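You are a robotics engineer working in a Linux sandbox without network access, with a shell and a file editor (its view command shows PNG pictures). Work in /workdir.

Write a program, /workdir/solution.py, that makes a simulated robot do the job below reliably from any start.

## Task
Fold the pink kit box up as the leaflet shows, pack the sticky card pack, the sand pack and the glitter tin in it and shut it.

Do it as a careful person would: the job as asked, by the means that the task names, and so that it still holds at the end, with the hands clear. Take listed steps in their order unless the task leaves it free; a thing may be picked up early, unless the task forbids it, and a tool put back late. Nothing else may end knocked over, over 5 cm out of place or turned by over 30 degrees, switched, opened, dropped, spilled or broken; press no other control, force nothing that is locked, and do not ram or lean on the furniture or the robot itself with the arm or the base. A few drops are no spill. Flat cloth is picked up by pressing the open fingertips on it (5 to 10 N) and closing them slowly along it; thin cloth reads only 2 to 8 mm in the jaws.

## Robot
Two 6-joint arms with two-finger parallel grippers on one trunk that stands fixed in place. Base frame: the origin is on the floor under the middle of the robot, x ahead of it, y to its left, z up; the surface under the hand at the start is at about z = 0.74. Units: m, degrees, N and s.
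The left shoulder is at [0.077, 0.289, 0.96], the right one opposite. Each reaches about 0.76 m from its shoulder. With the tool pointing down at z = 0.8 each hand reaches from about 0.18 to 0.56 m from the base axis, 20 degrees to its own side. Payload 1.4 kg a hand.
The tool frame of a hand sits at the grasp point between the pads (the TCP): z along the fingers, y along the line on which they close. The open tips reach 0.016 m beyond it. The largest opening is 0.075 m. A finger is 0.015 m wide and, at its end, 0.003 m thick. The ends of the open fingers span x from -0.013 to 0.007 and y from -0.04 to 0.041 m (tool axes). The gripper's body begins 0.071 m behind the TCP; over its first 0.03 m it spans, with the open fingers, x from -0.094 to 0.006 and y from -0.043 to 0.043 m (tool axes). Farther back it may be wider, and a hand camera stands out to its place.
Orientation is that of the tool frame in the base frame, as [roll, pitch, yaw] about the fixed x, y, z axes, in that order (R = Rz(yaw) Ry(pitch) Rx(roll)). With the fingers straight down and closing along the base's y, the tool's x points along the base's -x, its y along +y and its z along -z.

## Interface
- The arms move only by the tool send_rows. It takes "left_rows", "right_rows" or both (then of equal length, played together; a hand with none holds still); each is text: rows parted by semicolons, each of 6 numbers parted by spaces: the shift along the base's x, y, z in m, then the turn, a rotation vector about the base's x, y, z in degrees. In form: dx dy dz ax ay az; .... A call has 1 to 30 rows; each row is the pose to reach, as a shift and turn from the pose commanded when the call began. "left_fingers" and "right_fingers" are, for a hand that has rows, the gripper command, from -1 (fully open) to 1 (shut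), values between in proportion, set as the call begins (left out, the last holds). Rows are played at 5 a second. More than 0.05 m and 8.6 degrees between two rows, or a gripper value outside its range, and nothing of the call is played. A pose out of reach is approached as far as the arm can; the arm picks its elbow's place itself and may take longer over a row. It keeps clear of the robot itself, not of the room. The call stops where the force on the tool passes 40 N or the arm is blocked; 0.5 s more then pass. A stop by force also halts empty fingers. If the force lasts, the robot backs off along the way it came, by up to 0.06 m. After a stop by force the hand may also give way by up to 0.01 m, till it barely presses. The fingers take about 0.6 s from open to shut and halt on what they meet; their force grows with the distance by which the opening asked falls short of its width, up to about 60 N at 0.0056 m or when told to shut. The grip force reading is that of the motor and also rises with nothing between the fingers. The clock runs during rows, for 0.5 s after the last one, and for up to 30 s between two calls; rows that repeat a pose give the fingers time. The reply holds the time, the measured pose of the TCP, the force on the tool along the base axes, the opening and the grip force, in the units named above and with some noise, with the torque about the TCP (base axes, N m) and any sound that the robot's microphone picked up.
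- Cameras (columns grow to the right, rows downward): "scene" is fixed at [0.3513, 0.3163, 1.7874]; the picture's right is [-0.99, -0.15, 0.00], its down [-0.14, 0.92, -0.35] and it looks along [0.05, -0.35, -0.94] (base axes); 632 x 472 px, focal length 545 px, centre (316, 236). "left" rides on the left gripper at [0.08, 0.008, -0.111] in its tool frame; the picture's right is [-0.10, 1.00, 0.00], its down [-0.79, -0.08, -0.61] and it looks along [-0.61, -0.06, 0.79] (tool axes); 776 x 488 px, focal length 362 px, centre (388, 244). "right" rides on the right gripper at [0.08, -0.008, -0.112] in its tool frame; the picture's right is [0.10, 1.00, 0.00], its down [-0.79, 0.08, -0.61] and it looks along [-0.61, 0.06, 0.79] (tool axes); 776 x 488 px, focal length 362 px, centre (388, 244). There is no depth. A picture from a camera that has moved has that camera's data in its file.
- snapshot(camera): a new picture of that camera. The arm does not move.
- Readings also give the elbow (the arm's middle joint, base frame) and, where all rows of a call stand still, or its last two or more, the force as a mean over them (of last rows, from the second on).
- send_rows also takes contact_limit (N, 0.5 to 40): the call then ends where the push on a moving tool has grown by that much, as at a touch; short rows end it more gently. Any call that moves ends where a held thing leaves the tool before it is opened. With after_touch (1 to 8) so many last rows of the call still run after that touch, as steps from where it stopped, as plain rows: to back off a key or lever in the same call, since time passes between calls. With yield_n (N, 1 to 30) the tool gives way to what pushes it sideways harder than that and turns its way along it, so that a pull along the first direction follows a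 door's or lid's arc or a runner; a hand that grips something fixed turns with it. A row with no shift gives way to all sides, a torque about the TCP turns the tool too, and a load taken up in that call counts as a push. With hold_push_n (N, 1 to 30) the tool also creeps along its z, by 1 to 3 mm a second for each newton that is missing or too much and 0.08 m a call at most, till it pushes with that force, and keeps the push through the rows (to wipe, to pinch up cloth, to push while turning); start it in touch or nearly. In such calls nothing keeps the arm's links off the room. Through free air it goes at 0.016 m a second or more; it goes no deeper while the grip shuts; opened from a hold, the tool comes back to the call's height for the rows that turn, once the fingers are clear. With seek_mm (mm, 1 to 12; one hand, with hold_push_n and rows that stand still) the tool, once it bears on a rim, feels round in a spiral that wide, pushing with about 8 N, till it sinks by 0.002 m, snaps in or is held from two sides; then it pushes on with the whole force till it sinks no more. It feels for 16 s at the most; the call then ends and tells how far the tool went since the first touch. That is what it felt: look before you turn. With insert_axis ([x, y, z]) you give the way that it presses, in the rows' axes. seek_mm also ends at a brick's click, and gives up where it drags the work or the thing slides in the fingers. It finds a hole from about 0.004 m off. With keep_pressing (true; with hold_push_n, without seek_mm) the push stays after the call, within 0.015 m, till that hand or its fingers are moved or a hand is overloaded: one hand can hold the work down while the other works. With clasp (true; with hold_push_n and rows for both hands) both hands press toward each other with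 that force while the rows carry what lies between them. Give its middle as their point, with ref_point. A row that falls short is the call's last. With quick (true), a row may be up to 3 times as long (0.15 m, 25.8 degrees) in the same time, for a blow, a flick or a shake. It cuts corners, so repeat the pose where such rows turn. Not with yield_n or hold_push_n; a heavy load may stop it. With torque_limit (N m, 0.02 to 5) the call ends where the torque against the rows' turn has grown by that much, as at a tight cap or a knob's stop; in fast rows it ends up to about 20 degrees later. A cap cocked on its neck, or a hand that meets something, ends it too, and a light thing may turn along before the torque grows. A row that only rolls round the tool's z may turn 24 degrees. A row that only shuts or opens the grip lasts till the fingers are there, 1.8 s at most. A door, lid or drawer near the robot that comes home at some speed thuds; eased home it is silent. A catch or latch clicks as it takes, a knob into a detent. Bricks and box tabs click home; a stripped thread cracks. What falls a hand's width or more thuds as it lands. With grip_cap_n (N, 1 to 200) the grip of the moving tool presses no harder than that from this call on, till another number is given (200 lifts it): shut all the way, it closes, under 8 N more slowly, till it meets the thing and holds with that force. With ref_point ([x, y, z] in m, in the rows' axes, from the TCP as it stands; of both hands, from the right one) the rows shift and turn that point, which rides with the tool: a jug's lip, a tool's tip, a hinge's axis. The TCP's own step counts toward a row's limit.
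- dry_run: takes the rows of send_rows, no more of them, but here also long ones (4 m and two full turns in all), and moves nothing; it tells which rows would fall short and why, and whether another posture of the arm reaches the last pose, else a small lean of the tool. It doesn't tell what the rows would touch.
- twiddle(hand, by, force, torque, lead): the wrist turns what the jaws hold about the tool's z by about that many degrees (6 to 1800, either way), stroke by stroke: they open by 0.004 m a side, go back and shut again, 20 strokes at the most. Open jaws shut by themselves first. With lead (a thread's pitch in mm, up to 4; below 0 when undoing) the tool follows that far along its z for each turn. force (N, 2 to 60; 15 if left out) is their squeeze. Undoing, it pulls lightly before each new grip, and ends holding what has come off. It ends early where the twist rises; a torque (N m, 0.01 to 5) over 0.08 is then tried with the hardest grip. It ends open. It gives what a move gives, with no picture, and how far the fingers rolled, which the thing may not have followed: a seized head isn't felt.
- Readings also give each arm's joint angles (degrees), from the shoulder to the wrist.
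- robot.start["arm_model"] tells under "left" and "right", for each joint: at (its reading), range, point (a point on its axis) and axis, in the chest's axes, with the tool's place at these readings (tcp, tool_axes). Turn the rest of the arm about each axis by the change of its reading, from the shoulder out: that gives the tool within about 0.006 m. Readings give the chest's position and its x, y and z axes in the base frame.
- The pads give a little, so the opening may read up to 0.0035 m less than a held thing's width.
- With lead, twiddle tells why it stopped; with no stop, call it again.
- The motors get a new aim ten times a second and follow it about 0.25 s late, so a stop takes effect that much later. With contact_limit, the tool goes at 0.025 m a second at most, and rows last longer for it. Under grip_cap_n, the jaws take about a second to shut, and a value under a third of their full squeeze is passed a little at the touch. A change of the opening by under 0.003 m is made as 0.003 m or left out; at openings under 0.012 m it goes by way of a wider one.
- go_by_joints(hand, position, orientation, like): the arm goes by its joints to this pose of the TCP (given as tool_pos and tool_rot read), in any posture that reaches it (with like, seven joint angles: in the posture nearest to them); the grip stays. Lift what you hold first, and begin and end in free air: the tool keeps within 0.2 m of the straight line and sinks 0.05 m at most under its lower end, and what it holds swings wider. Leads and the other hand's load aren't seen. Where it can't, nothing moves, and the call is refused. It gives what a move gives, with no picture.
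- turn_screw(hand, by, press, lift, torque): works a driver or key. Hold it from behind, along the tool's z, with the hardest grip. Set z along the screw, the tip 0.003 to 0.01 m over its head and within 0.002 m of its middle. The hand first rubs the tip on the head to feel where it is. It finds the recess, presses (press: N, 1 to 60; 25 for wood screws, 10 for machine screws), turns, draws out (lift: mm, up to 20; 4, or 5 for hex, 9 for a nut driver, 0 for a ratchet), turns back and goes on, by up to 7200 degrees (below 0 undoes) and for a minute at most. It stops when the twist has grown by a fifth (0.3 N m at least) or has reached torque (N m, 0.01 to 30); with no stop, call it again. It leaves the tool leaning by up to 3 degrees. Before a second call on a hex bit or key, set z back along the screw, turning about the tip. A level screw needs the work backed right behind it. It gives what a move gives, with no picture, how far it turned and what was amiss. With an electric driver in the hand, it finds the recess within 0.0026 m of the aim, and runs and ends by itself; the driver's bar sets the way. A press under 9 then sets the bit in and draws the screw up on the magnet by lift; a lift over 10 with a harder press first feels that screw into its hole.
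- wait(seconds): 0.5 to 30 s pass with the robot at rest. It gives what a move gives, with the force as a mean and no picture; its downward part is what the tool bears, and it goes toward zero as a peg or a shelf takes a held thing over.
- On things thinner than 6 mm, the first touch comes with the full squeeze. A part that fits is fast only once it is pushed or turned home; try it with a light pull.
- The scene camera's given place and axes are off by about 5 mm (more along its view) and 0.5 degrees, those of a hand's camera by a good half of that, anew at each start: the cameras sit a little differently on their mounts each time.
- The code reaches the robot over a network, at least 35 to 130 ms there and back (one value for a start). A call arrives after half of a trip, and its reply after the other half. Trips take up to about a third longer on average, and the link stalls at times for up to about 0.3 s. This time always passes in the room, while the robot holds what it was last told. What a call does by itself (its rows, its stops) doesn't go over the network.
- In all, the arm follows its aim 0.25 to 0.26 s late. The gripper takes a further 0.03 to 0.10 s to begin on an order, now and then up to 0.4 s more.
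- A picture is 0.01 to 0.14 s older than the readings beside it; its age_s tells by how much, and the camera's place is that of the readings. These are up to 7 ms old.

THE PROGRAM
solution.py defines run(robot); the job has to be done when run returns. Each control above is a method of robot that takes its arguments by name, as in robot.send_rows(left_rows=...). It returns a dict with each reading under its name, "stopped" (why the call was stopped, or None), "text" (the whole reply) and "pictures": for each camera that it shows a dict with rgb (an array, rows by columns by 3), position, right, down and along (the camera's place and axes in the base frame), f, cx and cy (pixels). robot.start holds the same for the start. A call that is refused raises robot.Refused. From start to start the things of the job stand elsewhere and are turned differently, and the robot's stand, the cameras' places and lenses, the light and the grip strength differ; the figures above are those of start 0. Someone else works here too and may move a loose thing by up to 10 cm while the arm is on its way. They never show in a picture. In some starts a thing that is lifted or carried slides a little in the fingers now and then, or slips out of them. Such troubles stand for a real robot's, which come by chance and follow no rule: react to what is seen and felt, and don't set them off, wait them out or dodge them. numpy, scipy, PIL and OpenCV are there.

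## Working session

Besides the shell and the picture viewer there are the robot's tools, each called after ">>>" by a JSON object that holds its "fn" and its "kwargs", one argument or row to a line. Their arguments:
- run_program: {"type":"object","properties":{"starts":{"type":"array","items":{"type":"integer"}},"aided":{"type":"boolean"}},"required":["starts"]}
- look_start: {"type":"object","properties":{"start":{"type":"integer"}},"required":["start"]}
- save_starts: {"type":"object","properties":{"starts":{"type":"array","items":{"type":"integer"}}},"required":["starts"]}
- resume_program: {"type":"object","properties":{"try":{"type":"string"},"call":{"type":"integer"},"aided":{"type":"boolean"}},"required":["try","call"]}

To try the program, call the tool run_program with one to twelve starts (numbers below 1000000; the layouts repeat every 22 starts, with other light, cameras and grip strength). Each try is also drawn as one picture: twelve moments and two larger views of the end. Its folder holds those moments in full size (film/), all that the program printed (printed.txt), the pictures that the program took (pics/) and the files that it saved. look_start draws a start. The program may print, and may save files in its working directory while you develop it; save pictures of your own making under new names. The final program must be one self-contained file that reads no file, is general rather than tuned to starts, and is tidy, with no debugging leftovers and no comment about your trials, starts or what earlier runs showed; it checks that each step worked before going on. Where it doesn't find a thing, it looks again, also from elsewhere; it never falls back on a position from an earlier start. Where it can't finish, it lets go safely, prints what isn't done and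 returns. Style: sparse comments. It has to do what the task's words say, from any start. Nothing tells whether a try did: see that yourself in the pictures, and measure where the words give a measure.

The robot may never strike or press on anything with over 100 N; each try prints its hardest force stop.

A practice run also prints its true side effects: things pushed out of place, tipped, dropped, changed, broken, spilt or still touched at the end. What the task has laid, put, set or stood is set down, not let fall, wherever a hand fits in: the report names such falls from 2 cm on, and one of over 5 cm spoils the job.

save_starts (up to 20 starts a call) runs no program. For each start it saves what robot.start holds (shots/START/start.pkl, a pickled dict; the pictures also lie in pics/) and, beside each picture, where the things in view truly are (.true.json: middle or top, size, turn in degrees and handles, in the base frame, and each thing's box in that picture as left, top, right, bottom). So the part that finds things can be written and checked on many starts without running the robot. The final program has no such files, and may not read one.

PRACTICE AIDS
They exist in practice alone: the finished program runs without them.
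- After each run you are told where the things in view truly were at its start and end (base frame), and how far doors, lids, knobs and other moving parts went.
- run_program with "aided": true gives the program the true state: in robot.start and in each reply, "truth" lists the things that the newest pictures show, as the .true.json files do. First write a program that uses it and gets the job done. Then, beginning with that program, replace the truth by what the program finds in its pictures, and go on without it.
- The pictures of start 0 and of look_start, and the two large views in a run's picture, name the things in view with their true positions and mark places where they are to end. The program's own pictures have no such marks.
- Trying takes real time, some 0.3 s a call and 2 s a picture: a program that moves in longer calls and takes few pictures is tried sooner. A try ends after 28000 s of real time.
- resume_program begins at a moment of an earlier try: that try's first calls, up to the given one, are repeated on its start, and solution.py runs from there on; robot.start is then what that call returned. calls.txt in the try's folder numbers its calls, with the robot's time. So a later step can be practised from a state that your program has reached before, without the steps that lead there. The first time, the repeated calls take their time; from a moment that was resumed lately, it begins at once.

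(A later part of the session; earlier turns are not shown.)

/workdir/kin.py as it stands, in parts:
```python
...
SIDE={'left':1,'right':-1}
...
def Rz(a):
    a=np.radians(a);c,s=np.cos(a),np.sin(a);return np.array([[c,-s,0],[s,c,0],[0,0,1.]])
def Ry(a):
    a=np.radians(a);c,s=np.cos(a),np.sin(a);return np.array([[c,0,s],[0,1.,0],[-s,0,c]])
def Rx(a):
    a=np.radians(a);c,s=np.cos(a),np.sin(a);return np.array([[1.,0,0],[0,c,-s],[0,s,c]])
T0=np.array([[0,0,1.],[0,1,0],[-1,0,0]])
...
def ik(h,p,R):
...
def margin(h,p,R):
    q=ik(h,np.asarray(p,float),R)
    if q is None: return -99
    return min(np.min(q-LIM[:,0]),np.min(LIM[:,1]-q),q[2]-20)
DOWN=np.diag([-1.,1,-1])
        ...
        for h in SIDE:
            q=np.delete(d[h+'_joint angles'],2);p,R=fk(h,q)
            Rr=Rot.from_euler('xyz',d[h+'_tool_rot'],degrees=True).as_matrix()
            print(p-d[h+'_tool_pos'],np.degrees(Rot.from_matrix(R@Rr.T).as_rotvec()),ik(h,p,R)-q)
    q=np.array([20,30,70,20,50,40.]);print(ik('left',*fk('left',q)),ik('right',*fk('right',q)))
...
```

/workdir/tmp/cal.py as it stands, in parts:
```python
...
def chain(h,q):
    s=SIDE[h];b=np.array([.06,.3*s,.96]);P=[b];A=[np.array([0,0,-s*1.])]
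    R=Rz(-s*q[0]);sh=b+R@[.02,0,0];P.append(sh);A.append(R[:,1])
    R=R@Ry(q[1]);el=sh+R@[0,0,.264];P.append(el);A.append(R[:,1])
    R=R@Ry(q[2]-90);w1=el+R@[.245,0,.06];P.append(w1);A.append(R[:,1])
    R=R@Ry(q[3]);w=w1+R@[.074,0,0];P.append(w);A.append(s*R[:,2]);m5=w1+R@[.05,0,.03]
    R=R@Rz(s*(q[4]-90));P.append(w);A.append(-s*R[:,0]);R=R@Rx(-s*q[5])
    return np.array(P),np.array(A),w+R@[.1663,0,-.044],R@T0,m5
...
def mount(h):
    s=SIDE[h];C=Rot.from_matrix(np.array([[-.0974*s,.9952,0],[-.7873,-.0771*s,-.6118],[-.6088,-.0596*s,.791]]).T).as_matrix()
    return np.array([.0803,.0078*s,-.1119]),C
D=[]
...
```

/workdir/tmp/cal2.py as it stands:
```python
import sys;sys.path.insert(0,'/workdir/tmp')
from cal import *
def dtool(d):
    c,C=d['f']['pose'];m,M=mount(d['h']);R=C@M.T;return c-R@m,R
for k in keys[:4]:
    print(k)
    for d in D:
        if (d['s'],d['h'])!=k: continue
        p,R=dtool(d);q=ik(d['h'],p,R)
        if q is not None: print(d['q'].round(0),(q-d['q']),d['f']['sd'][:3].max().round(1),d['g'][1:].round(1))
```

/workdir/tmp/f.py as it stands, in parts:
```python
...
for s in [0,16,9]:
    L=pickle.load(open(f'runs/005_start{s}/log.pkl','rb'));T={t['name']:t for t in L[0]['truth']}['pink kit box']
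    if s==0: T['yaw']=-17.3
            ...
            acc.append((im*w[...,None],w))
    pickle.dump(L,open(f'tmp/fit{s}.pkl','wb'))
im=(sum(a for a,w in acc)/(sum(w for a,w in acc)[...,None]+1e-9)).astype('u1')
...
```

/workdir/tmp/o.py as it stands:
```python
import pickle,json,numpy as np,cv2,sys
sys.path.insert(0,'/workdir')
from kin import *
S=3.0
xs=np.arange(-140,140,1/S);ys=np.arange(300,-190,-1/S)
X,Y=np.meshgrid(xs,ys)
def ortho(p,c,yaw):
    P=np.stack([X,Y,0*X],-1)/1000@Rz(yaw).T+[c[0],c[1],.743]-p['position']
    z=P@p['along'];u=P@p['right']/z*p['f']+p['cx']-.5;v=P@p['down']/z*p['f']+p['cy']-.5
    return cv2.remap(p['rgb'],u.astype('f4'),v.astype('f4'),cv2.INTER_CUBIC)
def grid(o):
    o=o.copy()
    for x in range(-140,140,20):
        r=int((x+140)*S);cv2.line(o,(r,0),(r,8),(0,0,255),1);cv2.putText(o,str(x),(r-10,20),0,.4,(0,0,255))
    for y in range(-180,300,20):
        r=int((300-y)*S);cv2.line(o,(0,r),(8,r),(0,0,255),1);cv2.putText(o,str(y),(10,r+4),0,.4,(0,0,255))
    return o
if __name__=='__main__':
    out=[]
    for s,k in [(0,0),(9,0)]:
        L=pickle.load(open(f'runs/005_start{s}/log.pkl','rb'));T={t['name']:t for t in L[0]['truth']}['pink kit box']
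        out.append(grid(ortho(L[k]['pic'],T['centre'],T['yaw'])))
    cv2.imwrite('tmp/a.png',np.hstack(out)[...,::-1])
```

View /workdir/tmp/a.png

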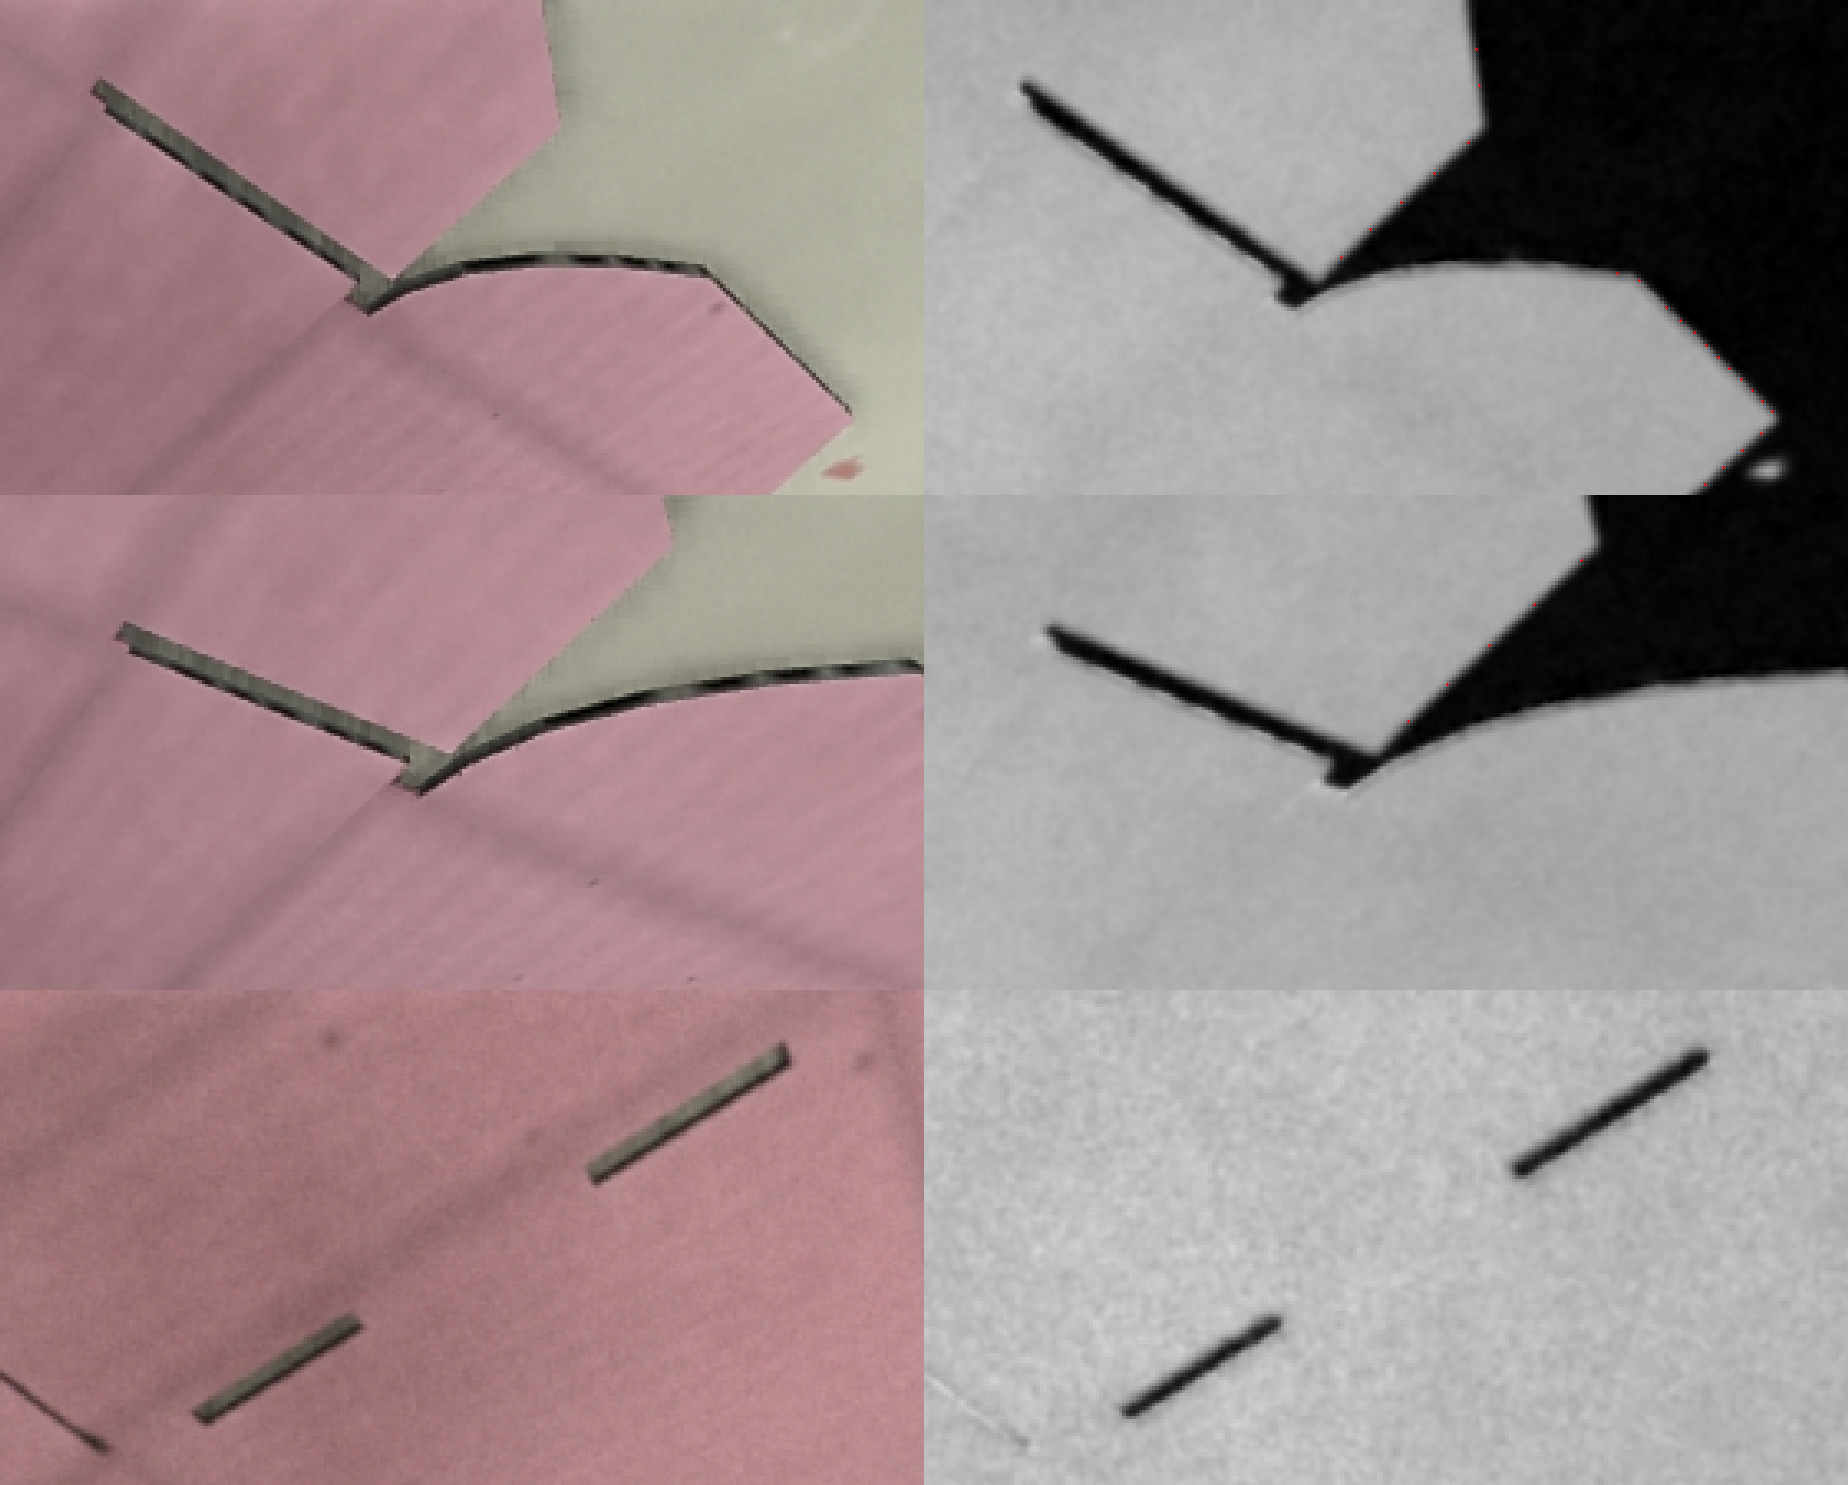

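```bash
cd /workdir; cat > blank.py <<'E'
import numpy as np,cv2
from kin import *
from scipy.ndimage import map_coordinates
from scipy.optimize import least_squares
HALF=[(0,-163.2),(22,-163.2),(25,-166),(57,-166),(60,-163.2),(70.5,-163.2),(73.5,-121),(73.5,-114),(77.5,-114),(77.5,-66),(79.5,-66),(79.5,-123),(109,-123),(120,-103),(120,-66),(121.5,-66),(121.5,66),(120,66),(120,99),(110,116.5),(79.5,116.5),(79.5,66),(76.5,66),(76.5,114),(72,114),(72,118.5),(78,120),(86,125),(94,134),(102,146),(109,160),(109,221),(72,234),(72,242),(66.5,242),(55.5,278),(0,278)]
SLOT=[(24,-65.3),(24,-59.3),(60.3,-59.3),(60.3,-65.3)]
TOP=.0026
def outline(half=HALF):
    h=np.array(half,float);return np.vstack([h,(h*[-1,1])[::-1][1:-1]])
def samples(step=4):
    P=[];N=[];I=[];segs=list(zip(HALF[:-1],HALF[1:]))+list(zip(SLOT,SLOT[1:]+SLOT[:1]))
    for i,(a,b) in enumerate(segs):
        a=np.array(a,float);b=np.array(b,float)
        L=np.linalg.norm(b-a)
        if L<5.9 or (abs(a[0]-b[0])<.1 and 76<abs(a[0])<80): continue
        n=max(1,int((L-4)/step));t=(b-a)/L
        for k in range(n):
            for s in (1,-1): P.append((a+t*(2+(L-4)*(k+.5)/n))*[s,1]);N.append([s*t[1],-t[0]]);I.append(i)
    P=np.array(P);N=np.array(N)
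    return np.c_[P/1000,np.full(len(P),TOP)],np.c_[N,np.zeros(len(P))],np.array(I),segs
def pinkness(rgb):
    f=cv2.GaussianBlur(rgb.astype('f4'),(0,0),.8)+12
    return (f[...,0]+.6*f[...,2]-1.6*f[...,1])/f.sum(-1)
def cam(p): return np.array(p['position'],float),Rot.from_matrix(np.c_[p['right'],p['down'],p['along']]).as_matrix()
def proj(p,c,C,P):
    q=(P-c)@C;return np.c_[q[:,0]/q[:,2]*p['f']+p['cx']-.5,q[:,1]/q[:,2]*p['f']+p['cy']-.5],q[:,2]
def fit_cam(p,bc,byaw,dbg=False):
    P,N,I,_=samples();B=Rz(byaw);P=P@B.T+[bc[0],bc[1],.74];N=N@B.T
    c0,C0=cam(p);pk=pinkness(p['rgb']);g=p['rgb'].astype('f4').mean(-1)
    dark=cv2.dilate(cv2.morphologyEx((cv2.blur(g,(3,3))<85).astype('u1'),cv2.MORPH_OPEN,np.ones((7,7))),np.ones((9,9)))
    hi=np.percentile(pk[:200],90);lo=np.median(pk[(pk<hi-.05)&(g>100)])
    gb=cv2.GaussianBlur(g,(0,0),.8)+12
    m=(pk-lo)/(hi-lo)*gb/np.median(gb[pk>(hi+lo)/2])
    x=np.zeros(6)
    def pose(x): return c0+x[:3]/1000,Rot.from_rotvec(np.radians(x[3:])).as_matrix()@C0
    for rng in [40,30,20,12,8,5,4,3]:
        c,C=pose(x);u,z=proj(p,c,C,P);T=np.cross(N,[0,0,1]);t=proj(p,c,C,P+T*.001)[0]-u;t/=np.linalg.norm(t,axis=1)[:,None]
        n=np.c_[t[:,1],-t[:,0]];n*=np.sign(((proj(p,c,C,P+N*.001)[0]-u)*n).sum(1))[:,None]
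        s=np.arange(-rng-3,rng+3.1,.5);U=u[:,None]+s[None,:,None]*n[:,None]
        v=map_coordinates(m,[U[...,1],U[...,0]],order=1,cval=np.nan);d=map_coordinates(dark,[U[...,1],U[...,0]],order=0)
        gr=np.nan_to_num(v[:,4:-8]-v[:,8:-4],nan=0)*(d[:,12:]==0)*(d[:,:-12]==0)*np.isfinite(v[:,12:]+v[:,:-12]);k=np.argmax(gr-1e-3*abs(s[6:-6]),1);i=np.arange(len(k))
        ok=(gr[i,k]>.25)&(z>.03)&(k>1)&(k<gr.shape[1]-2)
        w=np.clip(gr-.6*gr[i,k][:,None],0,None)*(abs(np.arange(gr.shape[1])[None]-k[:,None])<6);off=(w*s[6:-6]).sum(1)/(w.sum(1)+1e-9)
        E=(u+off[:,None]*n)[ok];nn=n[ok];PP=P[ok]
        def res(x): return np.r_[((proj(p,*pose(x),PP)[0]-E)*nn).sum(1),x[:3]/30,x[3:]/10]
        r=least_squares(res,x,loss='cauchy',f_scale=max(.7,rng/6));x=r.x
    e=r.fun[:-6];cov=np.linalg.inv(r.jac.T@r.jac)
    return dict(x=x,pose=pose(x),n=int((abs(e)<1.5).sum()),tot=len(e),rms=np.median(abs(e)),sd=np.sqrt(np.diag(cov)),E=E,nn=nn,P=PP,e=e,I=I[ok],N=N[ok],ok=ok)
E
cat > tmp/ba.py <<'E'
import sys,pickle;sys.path.insert(0,'/workdir')
from blank import *
np.set_printoptions(precision=2,suppress=True,linewidth=200)
F=[]
for s in [0,16,9]:
    L=pickle.load(open(f'tmp/fit{s}.pkl','rb'))
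    for l in L:
        if l['cam']!='scene' and l['fit']['n']>80: F.append((l['pic'],l['fit']))
P0,N0,I0,segs=samples();ns=len(segs)
tt=np.array([np.linalg.norm(np.abs(P0[k,:2]*1000)*[1,np.sign(P0[k,1])]-segs[i][0])/np.linalg.norm(np.subtract(*segs[i])) for k,i in enumerate(I0)])
# linear BA with Schur complement
H=np.zeros((2*ns+4,)*2);b=np.zeros(2*ns+4);rr=[]
for p,f in F:
    c,C=f['pose'];r=lambda c,C,P,p=p:((proj(p,c,C,P)[0]-f['E'])*f['nn']).sum(1)
    e=r(c,C,f['P']);w=1/(1+(e/.7)**2)
    Jc=np.array([(r(c+v*1e-4,C,f['P'])-e)/1e-4 for v in np.eye(3)]+[(r(c,Rot.from_rotvec(v*1e-4).as_matrix()@C,f['P'])-e)/1e-4 for v in np.eye(3)]).T
    Jn=(r(c,C,f['P']+f['N']*1e-4)-e)*10;J=np.zeros((len(e),2*ns+4));t=tt[f['ok']]
    J[np.arange(len(e)),2*f['I']]=Jn*(1-t);J[np.arange(len(e)),2*f['I']+1]=Jn*t
    u=(f['E']-[p['cx'],p['cy']])/p['f'];J[:,-4]=1;J[:,-3]=(u*(u*u).sum(1)[:,None]*f['nn']).sum(1)*p['f']*.01;J[:,-2]=(u*f['nn']).sum(1)*p['f']*.01
    J[:,-1]=(((c-f['P'])*f['N']).sum(1)>0)
    sw=np.sqrt(w)[:,None];Q,_=np.linalg.qr(Jc*sw);Jp=J*sw-Q@(Q.T@(J*sw));ep=e*sw[:,0];ep=ep-Q@(Q.T@ep)
    H+=Jp.T@Jp;b-=Jp.T@ep;rr.append((Jp,ep))
x=np.linalg.solve(H+np.eye(len(H))*.3,b)
for i,s in enumerate(segs):
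    if H[2*i,2*i]>0: print(s,x[2*i:2*i+2])
print('bias,k1,f,near',x[-4:],np.std(np.concatenate([e for J,e in rr])),np.std(np.concatenate([e+J@x for J,e in rr])))
E
python3 tmp/f.py >/dev/null 2>&1; python3 tmp/ba.py
```

```text
((0, -163.2), (22, -163.2)) [0.2  0.19]
((25, -166), (57, -166)) [0.39 0.41]
((60, -163.2), (70.5, -163.2)) [0.19 0.19]
((70.5, -163.2), (73.5, -121)) [ 0.11 -0.02]
((73.5, -121), (73.5, -114)) [-0.07 -0.07]
((79.5, -123), (109, -123)) [1.08 1.02]
((109, -123), (120, -103)) [ 0.62 -0.22]
((120, -103), (120, -66)) [-0.72 -0.94]
((121.5, -66), (121.5, 66)) [-0.42 -0.46]
((120, 66), (120, 99)) [-0.87 -0.78]
((120, 99), (110, 116.5)) [-1.3  -0.23]
((110, 116.5), (79.5, 116.5)) [1.04 1.06]
((72, 118.5), (78, 120)) [-0.82 -0.82]
((78, 120), (86, 125)) [-0.53 -0.53]
((86, 125), (94, 134)) [-0.34 -0.23]
((94, 134), (102, 146)) [-0.26 -0.37]
((102, 146), (109, 160)) [-0.48 -0.47]
((109, 160), (109, 221)) [-0.36 -0.4 ]
((109, 221), (72, 234)) [-0.76  0.56]
((72, 234), (72, 242)) [0.37 0.37]
((66.5, 242), (55.5, 278)) [ 0.25 -0.23]
((55.5, 278), (0, 278)) [-0.28 -0.31]
((24, -65.3), (24, -59.3)) [-0.28 -0.28]
((24, -59.3), (60.3, -59.3)) [0.82 0.8 ]
((60.3, -59.3), (60.3, -65.3)) [0.42 0.42]
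((60.3, -65.3), (24, -65.3)) [0.65 0.61]
bias,k1,f,near [-0.13 -0.01  0.09  0.16] 0.28125017660052853 0.1284066568240503
```

```bash
cd /workdir; python3 - <<'E'
import re
s=open('blank.py').read()
s=re.sub(r'HALF=.*\n','HALF=[(0,-163.4),(22,-163.4),(25,-166.4),(57,-166.4),(60,-163.4),(70.6,-163.4),(73.5,-121),(73.5,-114),(77.5,-114),(77.5,-66),(79.5,-66),(79.5,-124.1),(109.2,-124.1),(119.3,-103.8),(119.3,-66),(121.1,-66),(121.1,66),(119.3,66),(119.3,97.8),(109.2,117.6),(79.5,117.6),(79.5,66),(76.5,66),(76.5,114),(72.2,114),(72.2,119),(78,120.6),(85.8,125.3),(93.8,134.1),(101.7,146.2),(108.7,160.3),(108.7,220.3),(72.2,234.5),(72.2,242),(66.8,242),(55.4,277.8),(0,277.8)]\n',s,1)
s=re.sub(r'SLOT=.*\n','SLOT=[(23.8,-64.7),(23.8,-60.1),(59.9,-60.1),(59.9,-64.7)]\n',s,1)
open('blank.py','w').write(s)
E
python3 tmp/f.py >/dev/null 2>&1; python3 tmp/ba.py | tail -1; python3 tmp/cal.py; python3 tmp/cal2.py | head -27
```

```text
bias,k1,f,near [-0.11 -0.01  0.06  0.16] 0.1551429524640983 0.13553247895133327
0 1.8158010744807094
[[-1.55  1.19 -0.29  0.45 -2.88 -0.66 -3.09 -1.74 -5.02  0.39 -0.04  0.05]
 [ 0.09  1.18 -1.35  0.83 -0.26 -3.23 -2.45 -2.15  0.57  0.52 -0.14 -0.02]
 [-0.7   0.66  0.17 -0.12 -0.62  1.6   3.82  0.9  -8.02 -0.3  -0.14 -0.05]
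 [-0.37  1.73 -2.74  4.75  2.   -4.28 -1.17 -2.67  8.76 -0.29  0.52 -0.04]
 [ 0.26  0.67 -0.3  -0.43  0.88 -0.32 -0.08 -0.45  0.15 -0.63 -0.47  0.02]
 [ 1.24  0.42 -0.09 -0.67  2.72 -1.6  -2.   -2.7   3.28  0.01 -0.03  0.03]]
[[0. 0. 0. 0. 0. 0.]
 [0. 0. 0. 0. 0. 0.]
 [0. 0. 0. 0. 0. 0.]]
[2.15 1.52 1.44] [7.03 4.92 4.48]
1 1.6177778186728338
[[-1.44  1.26 -1.24  0.53 -2.84 -0.62 -3.3  -0.94 -3.59  0.44 -0.09  0.03]
 [ 0.13  1.21 -2.09  0.76 -0.13 -3.19 -2.22 -2.58  1.01  0.38 -0.16 -0.01]
 [-0.56  1.07 -1.26  0.32 -0.44  1.63  4.65  2.82 -7.56 -0.05 -0.23 -0.09]
 [-0.41  1.51 -3.04  4.39  1.92 -4.17 -1.11 -2.48  9.37 -0.24  0.58 -0.04]
 [ 0.28  0.87 -1.39 -0.17  0.88 -0.4   1.32  0.72  0.23 -0.5  -0.61 -0.  ]
 [ 1.34  0.53 -0.86 -0.7   2.79 -1.57 -2.15 -2.83  3.13  0.08 -0.03  0.03]]
[[-0.    0.    0.09  0.65 -0.05 -0.34]
 [ 0.    0.    0.    0.    0.    0.  ]
 [ 0.    0.    0.    0.    0.    0.  ]]
[2.18 1.48 1.39] [6.48 5.02 3.91]
2 1.5434276668452709
[[-1.47  1.04 -1.12  0.31 -2.82 -0.65 -3.34 -1.15 -4.19  0.49 -0.12  0.04]
 [ 0.15  1.05 -2.13  0.69 -0.06 -3.15 -2.28 -2.3   0.46  0.37 -0.16 -0.02]
 [-0.43  0.89 -1.41  0.37 -0.25  1.75  4.08  2.9  -7.77 -0.01 -0.18 -0.1 ]
 [-0.44  1.46 -3.22  4.37  1.91 -4.21 -0.98 -2.33  8.67 -0.23  0.52 -0.04]
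 [ 0.37  0.62 -1.41 -0.19  1.05 -0.36  1.26  0.77  0.25 -0.41 -0.63 -0.01]
 [ 1.31  0.35 -0.92 -0.71  2.74 -1.61 -2.06 -3.    3.29  0.05 -0.12  0.03]]
[[-0.    0.02  0.11  0.61 -0.15 -0.26]
 [-0.05 -0.06  0.02  0.03 -0.05 -0.02]
 [ 0.    0.    0.    0.    0.    0.  ]]
[2.09 1.49 1.41] [6.01 5.05 3.79]
3 1.5327228948898237
[[-1.49  0.28  0.34  0.24 -2.83 -0.65 -3.22 -1.33 -4.42  0.46 -0.14  0.04]
 [ 0.14  0.29 -0.66  0.58 -0.09 -3.16 -2.26 -2.23  0.2   0.39 -0.17 -0.02]
 [-0.42  0.17 -0.06  0.39 -0.22  1.77  4.58  3.07 -7.74  0.03 -0.26 -0.1 ]
 [-0.45  0.72 -1.81  4.33  1.9  -4.22 -0.92 -2.44  8.52 -0.25  0.5  -0.04]
 [ 0.36 -0.24  0.2  -0.37  1.03 -0.36  1.49  1.05 -0.02 -0.39 -0.65 -0.01]
 [ 1.31 -0.41  0.53 -0.78  2.72 -1.61 -2.02 -2.98  3.13  0.07 -0.14  0.03]]
[[ 0.    0.02  0.11  0.49 -0.49  0.03]
 [-0.05 -0.06  0.01  0.02 -0.05 -0.02]
 [-0.    0.82 -1.47  0.11  0.06 -0.01]]
[2.05 1.55 1.41] [6.   5.13 3.84]
(0, 'left')
[ 26.  30.  84.  40.  64. -63.] [-1.09  0.51 -0.59  1.77 -2.88 -0.54] 1.2 [10.   5.8  0.8  0.2  0. ]
[ 27.  41.  66.  57.  65. -71.] [-1.28  0.53 -0.57  1.61 -2.83 -0.35] 1.2 [11.2  5.6  0.6  0.2  0. ]
[ 27.   6. 109.  36.  95.  -3.] [-1.08  0.84 -0.65  0.8  -3.14 -0.41] 0.6 [ 6.8  5.8  0.8 -0.   0. ]
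[ 39.  39.  65.  58. 113. -74.] [-0.85  0.48  0.23  0.76 -2.92 -0.04] 1.1 [11.   5.7  0.6 -0.3  0. ]
[ 8. 50. 64. 63. 76. 93.] [-1.6   1.23 -1.98  1.64 -2.42 -0.45] 2.7 [11.8  5.2  0.2  0.2 -0. ]
[ 41.  60.  51.  65. 124.  69.] [-1.37  0.69 -0.56  0.19 -2.54 -0.96] 0.6 [12.6  5.3  0.2 -0.3  0. ]
[ 31.  42.  54.  72. 107.  88.] [-1.49  1.03 -1.06  0.88 -2.39 -0.66] 2.3 [11.2  5.5  0.5 -0.1 -0. ]
[ 42.  56.  59.  43. 108.  47.] [-1.36  0.79 -0.57  0.62 -2.83 -0.87] 0.3 [12.7  5.7  0.7 -0.1 -0. ]
[ 49.  30.  86.  30. 104.  42.] [-1.34  0.74  0.02  0.35 -2.72 -1.04] 0.6 [10.3  5.9  1.  -0.1 -0. ]
[ 40.  35.  82.  37. 110.  56.] [-1.46  0.6  -0.3   0.38 -2.8  -1.02] 0.7 [10.6  5.8  0.8 -0.1 -0. ]
[25. 70. 33. 51. 77. 19.] [-1.48  2.38 -4.02  2.9  -2.79 -0.38] 0.8 [13.9  5.8  0.7  0.1 -0. ]
[13. 52. 59. 59. 70. 48.] [-1.53  1.53 -2.21  1.61 -2.65 -0.38] 1.0 [12.1  5.4  0.4  0.2 -0. ]
(0, 'right')
[ 11.  31.  84.  52.  69. -48.] [ 0.62  1.01 -1.15 -0.19  0.33 -2.61] 0.9 [ 9.8  5.5  0.5  0.2 -0. ]
[ 18.  55.  44.  70.  60. -28.] [ 0.41  1.42 -1.96  0.36  0.54 -2.93] 1.0 [12.4  5.5  0.4  0.3 -0. ]
[ 8. 49. 83. 31. 70. 87.] [-0.04  0.84 -0.16  0.07  0.04 -3.5 ] 0.9 [11.5  5.1  0.6  0.2 -0. ]
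[31. 44. 55. 66. 89. 24.] [ 0.01  1.01 -0.62  0.06  0.5  -3.44] 0.8 [11.5  5.6  0.5  0.  -0. ]
[ 11.  12. 105.  46.  66.  88.] [ 0.21  0.31  0.74 -0.62  0.36 -3.27] 1.1 [ 7.3  5.5  0.6  0.3 -0. ]
[ 12.  39.  80.  49.  66. -21.] [ 0.16  1.23 -1.44  0.06  0.39 -2.82] 0.5 [10.7  5.3  0.4  0.2 -0. ]
[ 13.  23. 117.  14.  77.   5.] [-0.15  1.43 -1.49  0.3   0.27 -3.4 ] 0.4 [ 8.2  4.9  0.8  0.1 -0. ]
[26. 48. 64. 56. 79. -1.] [ 0.17  1.42 -1.65  0.43  0.57 -3.19] 0.6 [11.7  5.5  0.4  0.1 -0. ]
[19. 50. 64. 54. 78. 20.] [-0.12  1.19 -1.3   0.39  0.58 -3.44] 0.5 [11.9  5.4  0.4  0.1 -0. ]
[ 25.  37.  82.  46. 100. -37.] [ 0.22  1.64 -1.85  0.47  0.07 -3.19] 0.8 [10.5  5.4  0.5 -0.1  0. ]
[ 18.  15. 113.  28.  89.  61.] [-0.12  1.01 -0.46  0.08  0.2  -3.64] 0.8 [ 7.6  5.4  0.8  0.1 -0. ]
[16. 38. 89. 26. 76. 16.] [ 0.13  1.22 -1.44  0.61  0.45 -3.36] 0.5 [10.7  5.5  0.8  0.1 -0. ]
(9, 'left')<stdin>:3: DeprecationWarning: 'count' is passed as positional argument
<stdin>:4: DeprecationWarning: 'count' is passed as positional argument
```

```bash
cd /workdir; cat > tmp/cal3.py <<'E'
import sys;sys.path.insert(0,'/workdir/tmp')
from cal import *
# linearised: measurement = 6-vector pose error w/ information from PnP
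def info(d):
    c,C=d['f']['pose'];p=d['p'];r=lambda c,C:((proj(p,c,C,d['P'])[0]-d['E'])*d['n']).sum(1)
    e=r(c,C);J=np.array([(r(c+v*1e-4,C)-e)*10 for v in np.eye(3)]+[(r(c,Rot.from_rotvec(np.radians(v*.01)).as_matrix()@C)-e)*100 for v in np.eye(3)]).T
    return np.linalg.inv(J.T@J/.5**2)
for d in D:
    h=d['h'];P,A,p,R,_=chain(h,d['q']);m,M=mount(h);c0=p+R@m;C0=R@M;c,C=d['f']['pose']
    d['z']=np.r_[(c-c0)*1000,np.degrees(Rot.from_matrix(C@C0.T).as_rotvec())];d['cov']=info(d)
    rot=lambda a,o:np.r_[np.cross(a,c0-o)*17.453,a];tr=lambda a:np.r_[a,0,0,0]
    Jq=np.array([rot(A[i],P[i]) for i in range(6)]).T;d['Jq']=Jq
    u=lambda v:v/np.linalg.norm(v)
    d['B']=dict(q=Jq,mt=np.array([tr(a) for a in R.T]).T,mr=np.array([rot(a,c0) for a in R.T]).T,bt=np.array([tr(a) for a in np.eye(3)]).T,br=np.array([rot(a,P[0]) for a in np.eye(3)[:2]]).T,
      link=np.array([tr(u(P[2]-P[1])),tr(u(P[3]-P[2])),tr(u(P[4]-P[3]))]).T,scale=Jq*(d['q']-[20,35,80,50,90,0])/57,grav=Jq*d['g']/np.array([1,10,5,1,1,1]),back=Jq*d['dq'],sg=Jq*np.tanh(d['g']/.05),
      sin=np.hstack([Jq*np.sin(np.radians(d['q'])),Jq*np.cos(np.radians(d['q']))]),sin2=np.hstack([Jq*np.sin(2*np.radians(d['q'])),Jq*np.cos(2*np.radians(d['q']))]),
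      tw=np.array([rot(u(P[2]-P[1]),P[1]),rot(u(P[3]-P[2]),P[2]),rot(np.cross(A[1],u(P[2]-P[1])),P[2]),rot(np.cross(A[1],u(P[3]-P[2])),P[3])]).T,tcp=np.array([rot(a,p) for a in R.T]).T,tcpw=np.array([rot(a,p) for a in np.eye(3)]).T)
    d['T']=np.c_[np.eye(3),np.array([np.cross(a,p-c0)*17.453 for a in np.eye(3)]).T]
from scipy.linalg import block_diag
from scipy.optimize import minimize
names=list(D[0]['B'])
G=[]
for k in keys:
    dd=[d for d in D if (d['s'],d['h'])==k]
    K={n:(lambda B:B@B.T)(np.vstack([d['B'][n] for d in dd])) for n in names}
    K['nq']=block_diag(*[d['Jq']@d['Jq'].T for d in dd]);K['nt']=block_diag(*[np.diag([1,1,1,0,0,0]) for d in dd])
    G.append((dd,K,block_diag(*[d['cov'] for d in dd]),np.concatenate([d['z'] for d in dd])))
nn=names+['nq','nt']
def nll(l):
    t=0
    for dd,K,N,z in G:
        S=N+sum(K[n]*np.exp(2*a) for n,a in zip(nn,l));L=np.linalg.cholesky(S);t+=np.log(np.diag(L)).sum()+.5*(np.linalg.solve(L,z)**2).sum()
    return t
r=minimize(nll,np.log(np.full(len(nn),.4)),method='L-BFGS-B',bounds=[(-6,3)]*len(nn));print(r.fun,{n:round(float(np.exp(a)),2) for n,a in zip(nn,r.x)})
E=[]
for dd,K,N,z in G:
    S=N+sum(K[n]*np.exp(2*a) for n,a in zip(nn,r.x));Si=np.linalg.inv(S);al=Si@z
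    for i,d in enumerate(dd):
        s=slice(6*i,6*i+6);E.append(d['T']@np.linalg.solve(Si[s,s],al[s]))
    print(dd[0]['s'],dd[0]['h'],{n:(np.vstack([d['B'][n] for d in dd]).T@al*np.exp(2*a)).round(2).tolist() for n,a in zip(names,r.x) if a>-3})
print('LOO',np.std(E,0),np.median(np.abs(E),0))
E
python3 tmp/cal3.py
```

```text
-146.1951458738028 {'q': 1.44, 'mt': 2.64, 'mr': 0.18, 'bt': 6.43, 'br': 0.76, 'link': 1.76, 'scale': 0.03, 'grav': 0.45, 'back': 0.04, 'sg': 0.09, 'sin': 0.0, 'sin2': 0.0, 'tw': 0.04, 'tcp': 0.0, 'tcpw': 0.0, 'nq': 0.05, 'nt': 0.01}
0 left {'q': [-1.05, 0.93, -0.25, 0.71, -3.19, 0.08], 'mt': [-2.35, -1.32, -1.43], 'mr': [0.35, -0.25, 0.01], 'bt': [4.41, 1.81, -1.71], 'br': [0.07, -1.23], 'link': [-1.07, -0.77, 0.03], 'grav': [0.0, 0.39, 0.29, 0.24, 0.52, -0.01], 'sg': [0.0, 0.0, -0.0, 0.0, 0.09, -0.0]}
0 right {'q': [0.09, 1.02, -0.81, 0.68, -0.5, -3.13], 'mt': [-3.28, -2.52, 2.13], 'mr': [0.27, -0.08, -0.02], 'bt': [0.4, 1.38, -3.05], 'br': [-0.22, -1.09], 'link': [-1.04, -0.39, 0.2], 'grav': [0.0, 0.19, -0.04, 0.36, 0.49, -0.02], 'sg': [0.0, 0.0, -0.0, 0.0, 0.1, -0.02]}
9 left {'q': [-0.46, 0.76, -0.05, 0.16, -0.68, 1.91], 'mt': [2.33, 2.7, -6.35], 'mr': [-0.08, 0.05, -0.06], 'bt': [1.6, -0.88, -2.51], 'br': [-0.0, -0.97], 'link': [-1.7, -1.43, -0.88], 'grav': [0.0, 0.22, -0.04, 0.4, 0.51, 0.07], 'sg': [0.0, 0.0, -0.0, 0.1, 0.08, 0.06]}
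9 right {'q': [0.31, 0.43, 0.4, 3.95, 1.08, -3.6], 'mt': [-0.49, 0.16, -0.49], 'mr': [0.07, 0.12, -0.06], 'bt': [22.35, 6.17, -6.29], 'br': [-0.18, -0.77], 'link': [-3.38, -3.14, -1.95], 'grav': [0.0, 0.16, -0.18, 0.53, -0.05, 0.04], 'sg': [0.0, 0.0, 0.0, 0.11, 0.04, 0.03]}
16 left {'q': [-0.19, 0.59, -0.1, -1.01, 0.82, -0.61], 'mt': [-1.97, 2.81, -1.44], 'mr': [0.02, -0.05, -0.02], 'bt': [-6.09, -5.43, -3.4], 'br': [0.1, -1.28], 'link': [-1.43, -1.26, -0.13], 'grav': [0.0, 0.35, 0.1, 0.48, 0.47, 0.03], 'sg': [0.0, 0.0, -0.0, 0.05, 0.05, 0.03]}
16 right {'q': [1.1, 0.13, -0.1, -0.65, 2.44, -1.55], 'mt': [-3.85, -1.74, 2.37], 'mr': [0.28, 0.06, -0.0], 'bt': [1.66, 3.32, -3.07], 'br': [0.13, -0.78], 'link': [-2.04, -1.66, -0.58], 'grav': [0.0, 0.39, 0.16, 0.61, 0.53, -0.02], 'sg': [0.0, 0.0, -0.0, 0.11, 0.06, -0.01]}
LOO [0.66 0.86 0.58] [0.45 0.64 0.39]
```

```bash
cd /workdir; cat > dev.py <<'E'
import numpy as np, pickle, cv2
from kin import *
import blank
from blank import cam,proj
np.set_printoptions(precision=1,suppress=True,linewidth=200)
Z0=.74
def rv(R): return np.degrees(Rot.from_matrix(R).as_rotvec())
def eul(e): return Rot.from_euler('xyz',e,degrees=True).as_matrix()
def rvm(v): return Rot.from_rotvec(np.radians(v)).as_matrix()
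def unit(v): v=np.asarray(v,float);return v/np.linalg.norm(v)
def chain(h,q,link=(0,0,0)):
    s=SIDE[h];b=np.array([.06,.3*s,.96]);P=[b];A=[np.array([0,0,-s*1.])]
    R=Rz(-s*q[0]);sh=b+R@[.02,0,0];P.append(sh);A.append(R[:,1])
    R=R@Ry(q[1]);el=sh+R@[0,0,.264+link[0]];P.append(el);A.append(R[:,1])
    R=R@Ry(q[2]-90);w1=el+R@[.245+link[1],0,.06+link[1]*.24];P.append(w1);A.append(R[:,1])
    R=R@Ry(q[3]);w=w1+R@[.074+link[2],0,0];P.append(w);A.append(s*R[:,2]);m5=w1+R@[.05,0,.03]
    R=R@Rz(s*(q[4]-90));P.append(w);A.append(-s*R[:,0]);R=R@Rx(-s*q[5])
    return np.array(P),np.array(A),w+R@[.1663,0,-.044],R@T0,m5
def grav(h,q):
    P,A,p,R,m5=chain(h,q)
    M=[(1,1.47,(P[1]+P[2])/2),(2,.98,P[2]*.5+P[3]*.5),(3,.47,m5),(4,.4,P[4]+R[:,2]*.01),(5,.7,p-R@[.035,0,.09])]
    t=np.zeros(6)
    for j,m,c in M:
        d=c-P[:j+1];t[:j+1]+=-9.81*m*(A[:j+1,0]*d[:,1]-A[:j+1,1]*d[:,0])
    return t/[1,10,5,1,1,1]
def mount(h):
    s=SIDE[h];C=Rot.from_matrix(np.array([[-.0974*s,.9952,0],[-.7873,-.0771*s,-.6118],[-.6088,-.0596*s,.791]]).T).as_matrix()
    return np.array([.0803,.0078*s,-.1119]),C
# q6 bt3 br2 link3 grav6 mt3 mr3
MEAN=np.r_[0,.65,-.1,0,0,0, 0,0,-3.3, 0,-1, -1.7,-1.4,-.5, 0,.28,.05,.44,.43,0, 0,0,0, 0,0,0]
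SD=np.r_[1,.5,.5,2,2,2.5, 10,6,3, .15,.2, .8,.8,.6, .01,.1,.1,.15,.15,.05, 2.7,2.7,2.7, .25,.25,.25]
def true_pose(h,q,x):
    _,_,p,R,_=chain(h,q+x[:6]+x[14:20]*grav(h,q),x[11:14]/1000);b=np.array([.06,.3*SIDE[h],.96]);B=rvm([x[9],x[10],0])
    return b+B@(p-b)+x[6:9]/1000,B@R
def cam_pose(h,q,x):
    p,R=true_pose(h,q,x);m,C=mount(h);return p+R@(m+x[20:23]/1000),R@rvm(x[23:26])@C
class Bot:
    def __init__(s,robot,state=None):
        s.r=robot;s.last=robot.start;s.cmd={};s.log=[]
        if 'left_tool_pos' not in s.last: s.last=robot.wait(seconds=.5)
        s.x={h:MEAN.copy() for h in SIDE};s.P={h:np.diag(SD**2) for h in SIDE};s.T={}
        for h in SIDE: s.cmd[h]=s.read(h)
        if state: s.__dict__.update(pickle.load(open(state,'rb')))
    def save(s,name): pickle.dump({k:v for k,v in s.__dict__.items() if k not in('r','last','log')},open(name,'wb'));print('saved',name,'t',s.last['time'])
    def read(s,h): return np.array(s.last[h+'_tool_pos']),eul(s.last[h+'_tool_rot'])
    def q(s,h):
        q=ik(h,*s.read(h));q1=np.delete(s.last[h+'_joint angles'],2)
        return q if q is not None and abs(q-q1).max()<1 else q1
    def pose(s,h): return true_pose(h,s.q(h),s.x[h])
    def toread(s,h,p,R):
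        a,A=np.array(p,float),R
        for i in range(3):
            q=ik(h,a,A)
            if q is None: print('unreachable',h,p);break
            b,B=true_pose(h,q,s.x[h]);a=a+p-b;A=R@B.T@A
        return a,A
    def go(s,h,p,R):
        p,R=s.toread(h,p,R)
        try:
            s.last=s.r.go_by_joints(hand=h,position=list(map(float,p)),orientation=list(map(float,Rot.from_matrix(R).as_euler('xyz',degrees=True))))
            s.cmd[h]=(np.array(p,float),R);return True
        except s.r.Refused as e: print('refused',e,margin(h,p,R));return False
    def rows(s,paths,grip={},**kw):
        n=max(map(len,paths.values()))
        for k in range(0,n,30):
            a=dict(kw)
            for h,path in paths.items():
                path=(list(path)+[path[-1]]*(n-len(path)))[k:k+30];p0,R0=s.cmd[h]
                a[h+'_rows']='; '.join('%.5f %.5f %.5f %.3f %.3f %.3f'%(*(p-p0),*rv(R@R0.T)) for p,R in path);s.cmd[h]=path[-1]
                if h in grip: a[h+'_fingers']=float(grip[h])
            s.last=s.r.send_rows(**a)
            if s.last['stopped']:
                print('STOP',s.last['stopped'])
                for h in paths: s.cmd[h]=s.read(h)
                return False
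            t=[l for l in s.last['text'].split('\n') if 'sound' in l or 'heard' in l or 'short' in l]
            if t: print(t)
        return True
    def line(s,a,b,step=.04,turn=8):
        (p0,R0),(p1,R1)=a,b;v=rv(R1@R0.T);n=max(1,int(np.ceil(max(np.linalg.norm(p1-p0)/step,np.linalg.norm(v)/turn)-1e-6)))
        return [(p0+(p1-p0)*k/n,rvm(v*k/n)@R0) for k in range(1,n+1)]
    def path(s,h,way,step=.04,bias=0):
        out=[s.cmd[h]]
        for p,R in way:
            a,A=s.toread(h,p,R);out+=s.line(out[-1],(a+bias,A),step)
        return out[1:]
    def move(s,h,p,R,step=.04,grip=None,fix=0,**kw):
        s.rows({h:s.path(h,[(p,R)],step)},{} if grip is None else {h:grip},**kw)
        for i in range(fix):
            a,A=s.pose(h);e=p-a
            if np.linalg.norm(e)<.0007: break
            s.shift(h,e*.9)
    def shift(s,h,d,step=.02,**kw):
        p,R=s.cmd[h];return s.rows({h:s.line((p,R),(p+d,R),step)},**kw)
    def grip(s,h,g): s.rows({h:[s.cmd[h]]*3},{h:g})
    def snap(s,c):
        r=s.r.snapshot(camera=c);p=r['pictures'][c]
        if r.get('truth'): s.T.update({t['name'].replace('pink kit box ',''):t for t in r['truth']})
        if c!='scene': p['pose']=cam_pose(c,s.q(c),s.x[c])
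        s.log.append(dict(cam=c,pic=p,read={k:v for k,v in s.last.items() if k not in('pictures','text')},truth=r.get('truth'),x={h:v.copy() for h,v in s.x.items()}))
        return p
    def calib(s,h,bc,byaw):
        s.last=s.r.wait(seconds=.5);p=s.snap(h);q=s.q(h);c,C=p['pose']
        f=blank.fit_cam(dict(p,position=c,right=C[:,0],down=C[:,1],along=C[:,2]),bc,byaw);ok=abs(f['e'])<1.2
        if ok.sum()<30: print('calib failed');return
        r=lambda x:((proj(p,*cam_pose(h,q,x),f['P'][ok])[0]-f['E'][ok])*f['nn'][ok]).sum(1)
        x0=s.x[h];x=x0.copy();Pi=np.linalg.inv(s.P[h]);old=s.pose(h)[0]
        for it in range(3):
            e=r(x);J=np.array([(r(x+v*1e-2)-e)*100 for v in np.eye(len(x))]).T
            H=Pi+J.T@J/1.5**2;x=x-np.linalg.solve(H,Pi@(x-x0)+J.T@e/1.5**2)
        s.x[h]=x;s.P[h]=np.linalg.inv(H);print('calib',h,ok.sum(),'%.2f'%np.std(r(x)),(s.pose(h)[0]-old)*1000)
    def dump(s): pickle.dump(s.log,open('log.pkl','wb'))
def home(h): return np.array([0.25,0.5*SIDE[h],0.98]),DOWN
def views(h,c,B,rng,n):
    out=[]
    while len(out)<n:
        tgt=c+B@[rng.uniform(-.06,.06),rng.uniform(-.05,.15),0]
        R=Rz(rng.uniform(-110,110))@Ry(rng.uniform(-30,15))@Rx(rng.uniform(-20,20))@DOWN
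        p=tgt-R@np.array([-.28,0,.96])*rng.uniform(.25,.38)-R@[.08,0,-.111]
        if margin(h,p,R)<10 or p[2]<.8 or p[0]<.28 or p[1]*SIDE[h]<-.1: continue
        out.append((p,R))
    return sorted(out,key=lambda v:ik(h,*v)[5])
def setup(b,n=4):
    for h in SIDE: b.go(h,*home(h))
    b.snap('scene');T=b.T['pink kit box'];c=np.array(T['centre']);c[2]=Z0;d=np.subtract(b.T['lid flap']['centre'],b.T['inner wall']['centre']);yaw=np.degrees(np.arctan2(d[1],d[0]))-90
    b.c,b.yaw=c,yaw
    for h in SIDE:
        for v in views(h,c,Rz(yaw),np.random.default_rng(1),n):
            if b.go(h,*v): b.calib(h,c,yaw)
        b.go(h,*home(h))
E
cat > solution.py <<'E'
import sys
sys.path.insert(0,'/workdir')
from dev import *
def run(robot):
    b=Bot(robot);setup(b,5);b.save('/workdir/tmp/s0.pkl')
    b.log=[]
    Rl=Rz(-90)@Ry(-35)@DOWN
    b.go('left',np.array([.36,.12,.86]),Rl);b.grip('left',1)
    for g in [1,-1]:
      for yaw in [0,45,90]:
        b.go('right',np.array([.36,-.06,.77]),Rz(yaw)@DOWN);b.grip('right',g);b.snap('left');b.snap('right')
    b.dump()
E
```

```text
(no output)
```

>>> {"fn": "run_program", "kwargs": {
  "starts": [16],
  "aided": true
}}

```text
start 16: the program crashed; ended at 4 s after 3 calls; force stops 0; side effects: none; picture: runs/006_start16/film.png
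truly, at the start (base frame, m): pink kit box middle [0.35, 0.002, 0.741], turned -87.0 degrees; sticky card pack middle [0.296, -0.171, 0.748], turned -22.0 degrees; pink kit box inside top [0.352, 0.002, 0.743], turned -87.0 degrees; sand pack middle [0.27, 0.217, 0.749], turned 164.0 degrees; glitter tin middle [0.36, 0.284, 0.749], turned -146.0 degrees; pink kit box front wall middle [0.259, -0.002, 0.741], turned to -0.0 degrees (shut 90.0, open 0.0); pink kit box wall top middle [0.233, -0.003, 0.741], turned to -0.0 degrees (shut 90.0, open 0.0); pink kit box right front ear middle [0.261, -0.101, 0.741], turned to -0.0 degrees (shut 90.0, open 0.0); pink kit box inner wall middle [0.207, -0.004, 0.741], turned to 0.0 degrees (shut 90.0, open 0.0); pink kit box right side middle [0.355, -0.097, 0.741], turned to -0.0 degrees (shut 90.0, open 0.0); pink kit box left front ear middle [0.252, 0.097, 0.741], turned to -0.0 degrees (shut 90.0, open 0.0); pink kit box left side middle [0.346, 0.101, 0.741], turned to -0.0 degrees (shut 90.0, open 0.0); pink kit box back wall middle [0.442, 0.006, 0.741], turned to -0.0 degrees (shut 90.0, open 0.0); pink kit box right back ear middle [0.446, -0.093, 0.741], turned to 0.0 degrees (shut 90.0, open 0.0); pink kit box left back ear middle [0.437, 0.105, 0.741], turned to 0.0 degrees (shut 90.0, open 0.0); pink kit box lid middle [0.529, 0.01, 0.741], turned to -0.0 degrees (shut 90.0, open 0.0)
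truly, at the end (base frame, m): pink kit box middle [0.35, 0.002, 0.741], turned -87.0 degrees; sticky card pack middle [0.296, -0.171, 0.748], turned -22.0 degrees; pink kit box inside top [0.352, 0.002, 0.743], turned -87.0 degrees; sand pack middle [0.27, 0.217, 0.749], turned 164.0 degrees; glitter tin middle [0.36, 0.284, 0.749], turned -146.0 degrees
truly, parts that move: pink kit box front wall turns from 90 (shut) to 0 (open) degrees: -0 at the start, -0 to -0 on the way, -0 at the end; pink kit box wall top turns from 90 (shut) to 0 (open) degrees: -0 at the start, -0 to -0 on the way, -0 at the end; pink kit box right front ear turns from 90 (shut) to 0 (open) degrees: -0 at the start, -0 to -0 on the way, -0 at the end; pink kit box inner wall turns from 90 (shut) to 0 (open) degrees: 0 at the start, 0 to 0 on the way, 0 at the end; pink kit box right side turns from 90 (shut) to 0 (open) degrees: -0 at the start, -0 to -0 on the way, -0 at the end; pink kit box left front ear turns from 90 (shut) to 0 (open) degrees: -0 at the start, -0 to -0 on the way, -0 at the end; pink kit box left side turns from 90 (shut) to 0 (open) degrees: -0 at the start, -0 to -0 on the way, -0 at the end; pink kit box back wall turns from 90 (shut) to 0 (open) degrees: -0 at the start, -0 to -0 on the way, -0 at the end
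Traceback (most recent call last):
  File "solution.py", line 5, in run
    b=Bot(robot);setup(b,5);b.save('/workdir/tmp/s0.pkl')
                 ~~~~~^^^^^
  File "/workdir/dev.py", line 125, in setup
    b.snap('scene');T=b.T['pink kit box'];c=np.array(T['centre']);c[2]=Z0;d=np.subtract(b.T['lid flap']['centre'],b.T['inner wall']['centre']);yaw=np.degrees(np.arctan2(d[1],d[0]))-90
                                                                                        ~~~^^^^^^^^^^^^
KeyError: 'lid flap'
```

```bash
cd /workdir; python3 - <<'E'
s=open('dev.py').read()
s=s.replace("T=b.T['pink kit box'];c=np.array(T['centre']);c[2]=Z0;d=np.subtract(b.T['lid flap']['centre'],b.T['inner wall']['centre']);yaw=np.degrees(np.arctan2(d[1],d[0]))-90","c,yaw=truepose(b)")
s+='''
PIV={'back wall':(0,69),'front wall':(0,-69),'left side':(-76.5,0),'right side':(76.5,0)}
def truepose(b):
    T=b.T['pink kit box'];c=np.array(T['centre']);c[2]=Z0;yaw=T['yaw']
    A=[(0,0)];W=[c[:2]]
    for n,v in PIV.items():
        if n in b.T: A.append(v);W.append(b.T[n]['pivot'][:2])
    A=np.array(A)/1000;W=np.array(W);c[:2]=(W-A@Rz(yaw)[:2,:2].T).mean(0)
    return c,yaw
def angles(b,snap=True):
    if snap: b.T={};b.snap('scene')
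    else: b.T.update({t['name'].replace('pink kit box ',''):t for t in b.last['truth']})
    T=b.T.get('pink kit box',{})
    print('  box',T.get('centre'),T.get('yaw'),T.get('tilt'),{''.join(w[0] for w in n.split()):t['now'] for n,t in sorted(b.T.items()) if abs(t.get('now',0))>.5})
'''
open('dev.py','w').write(s)
E
```

```text
(no output)
```

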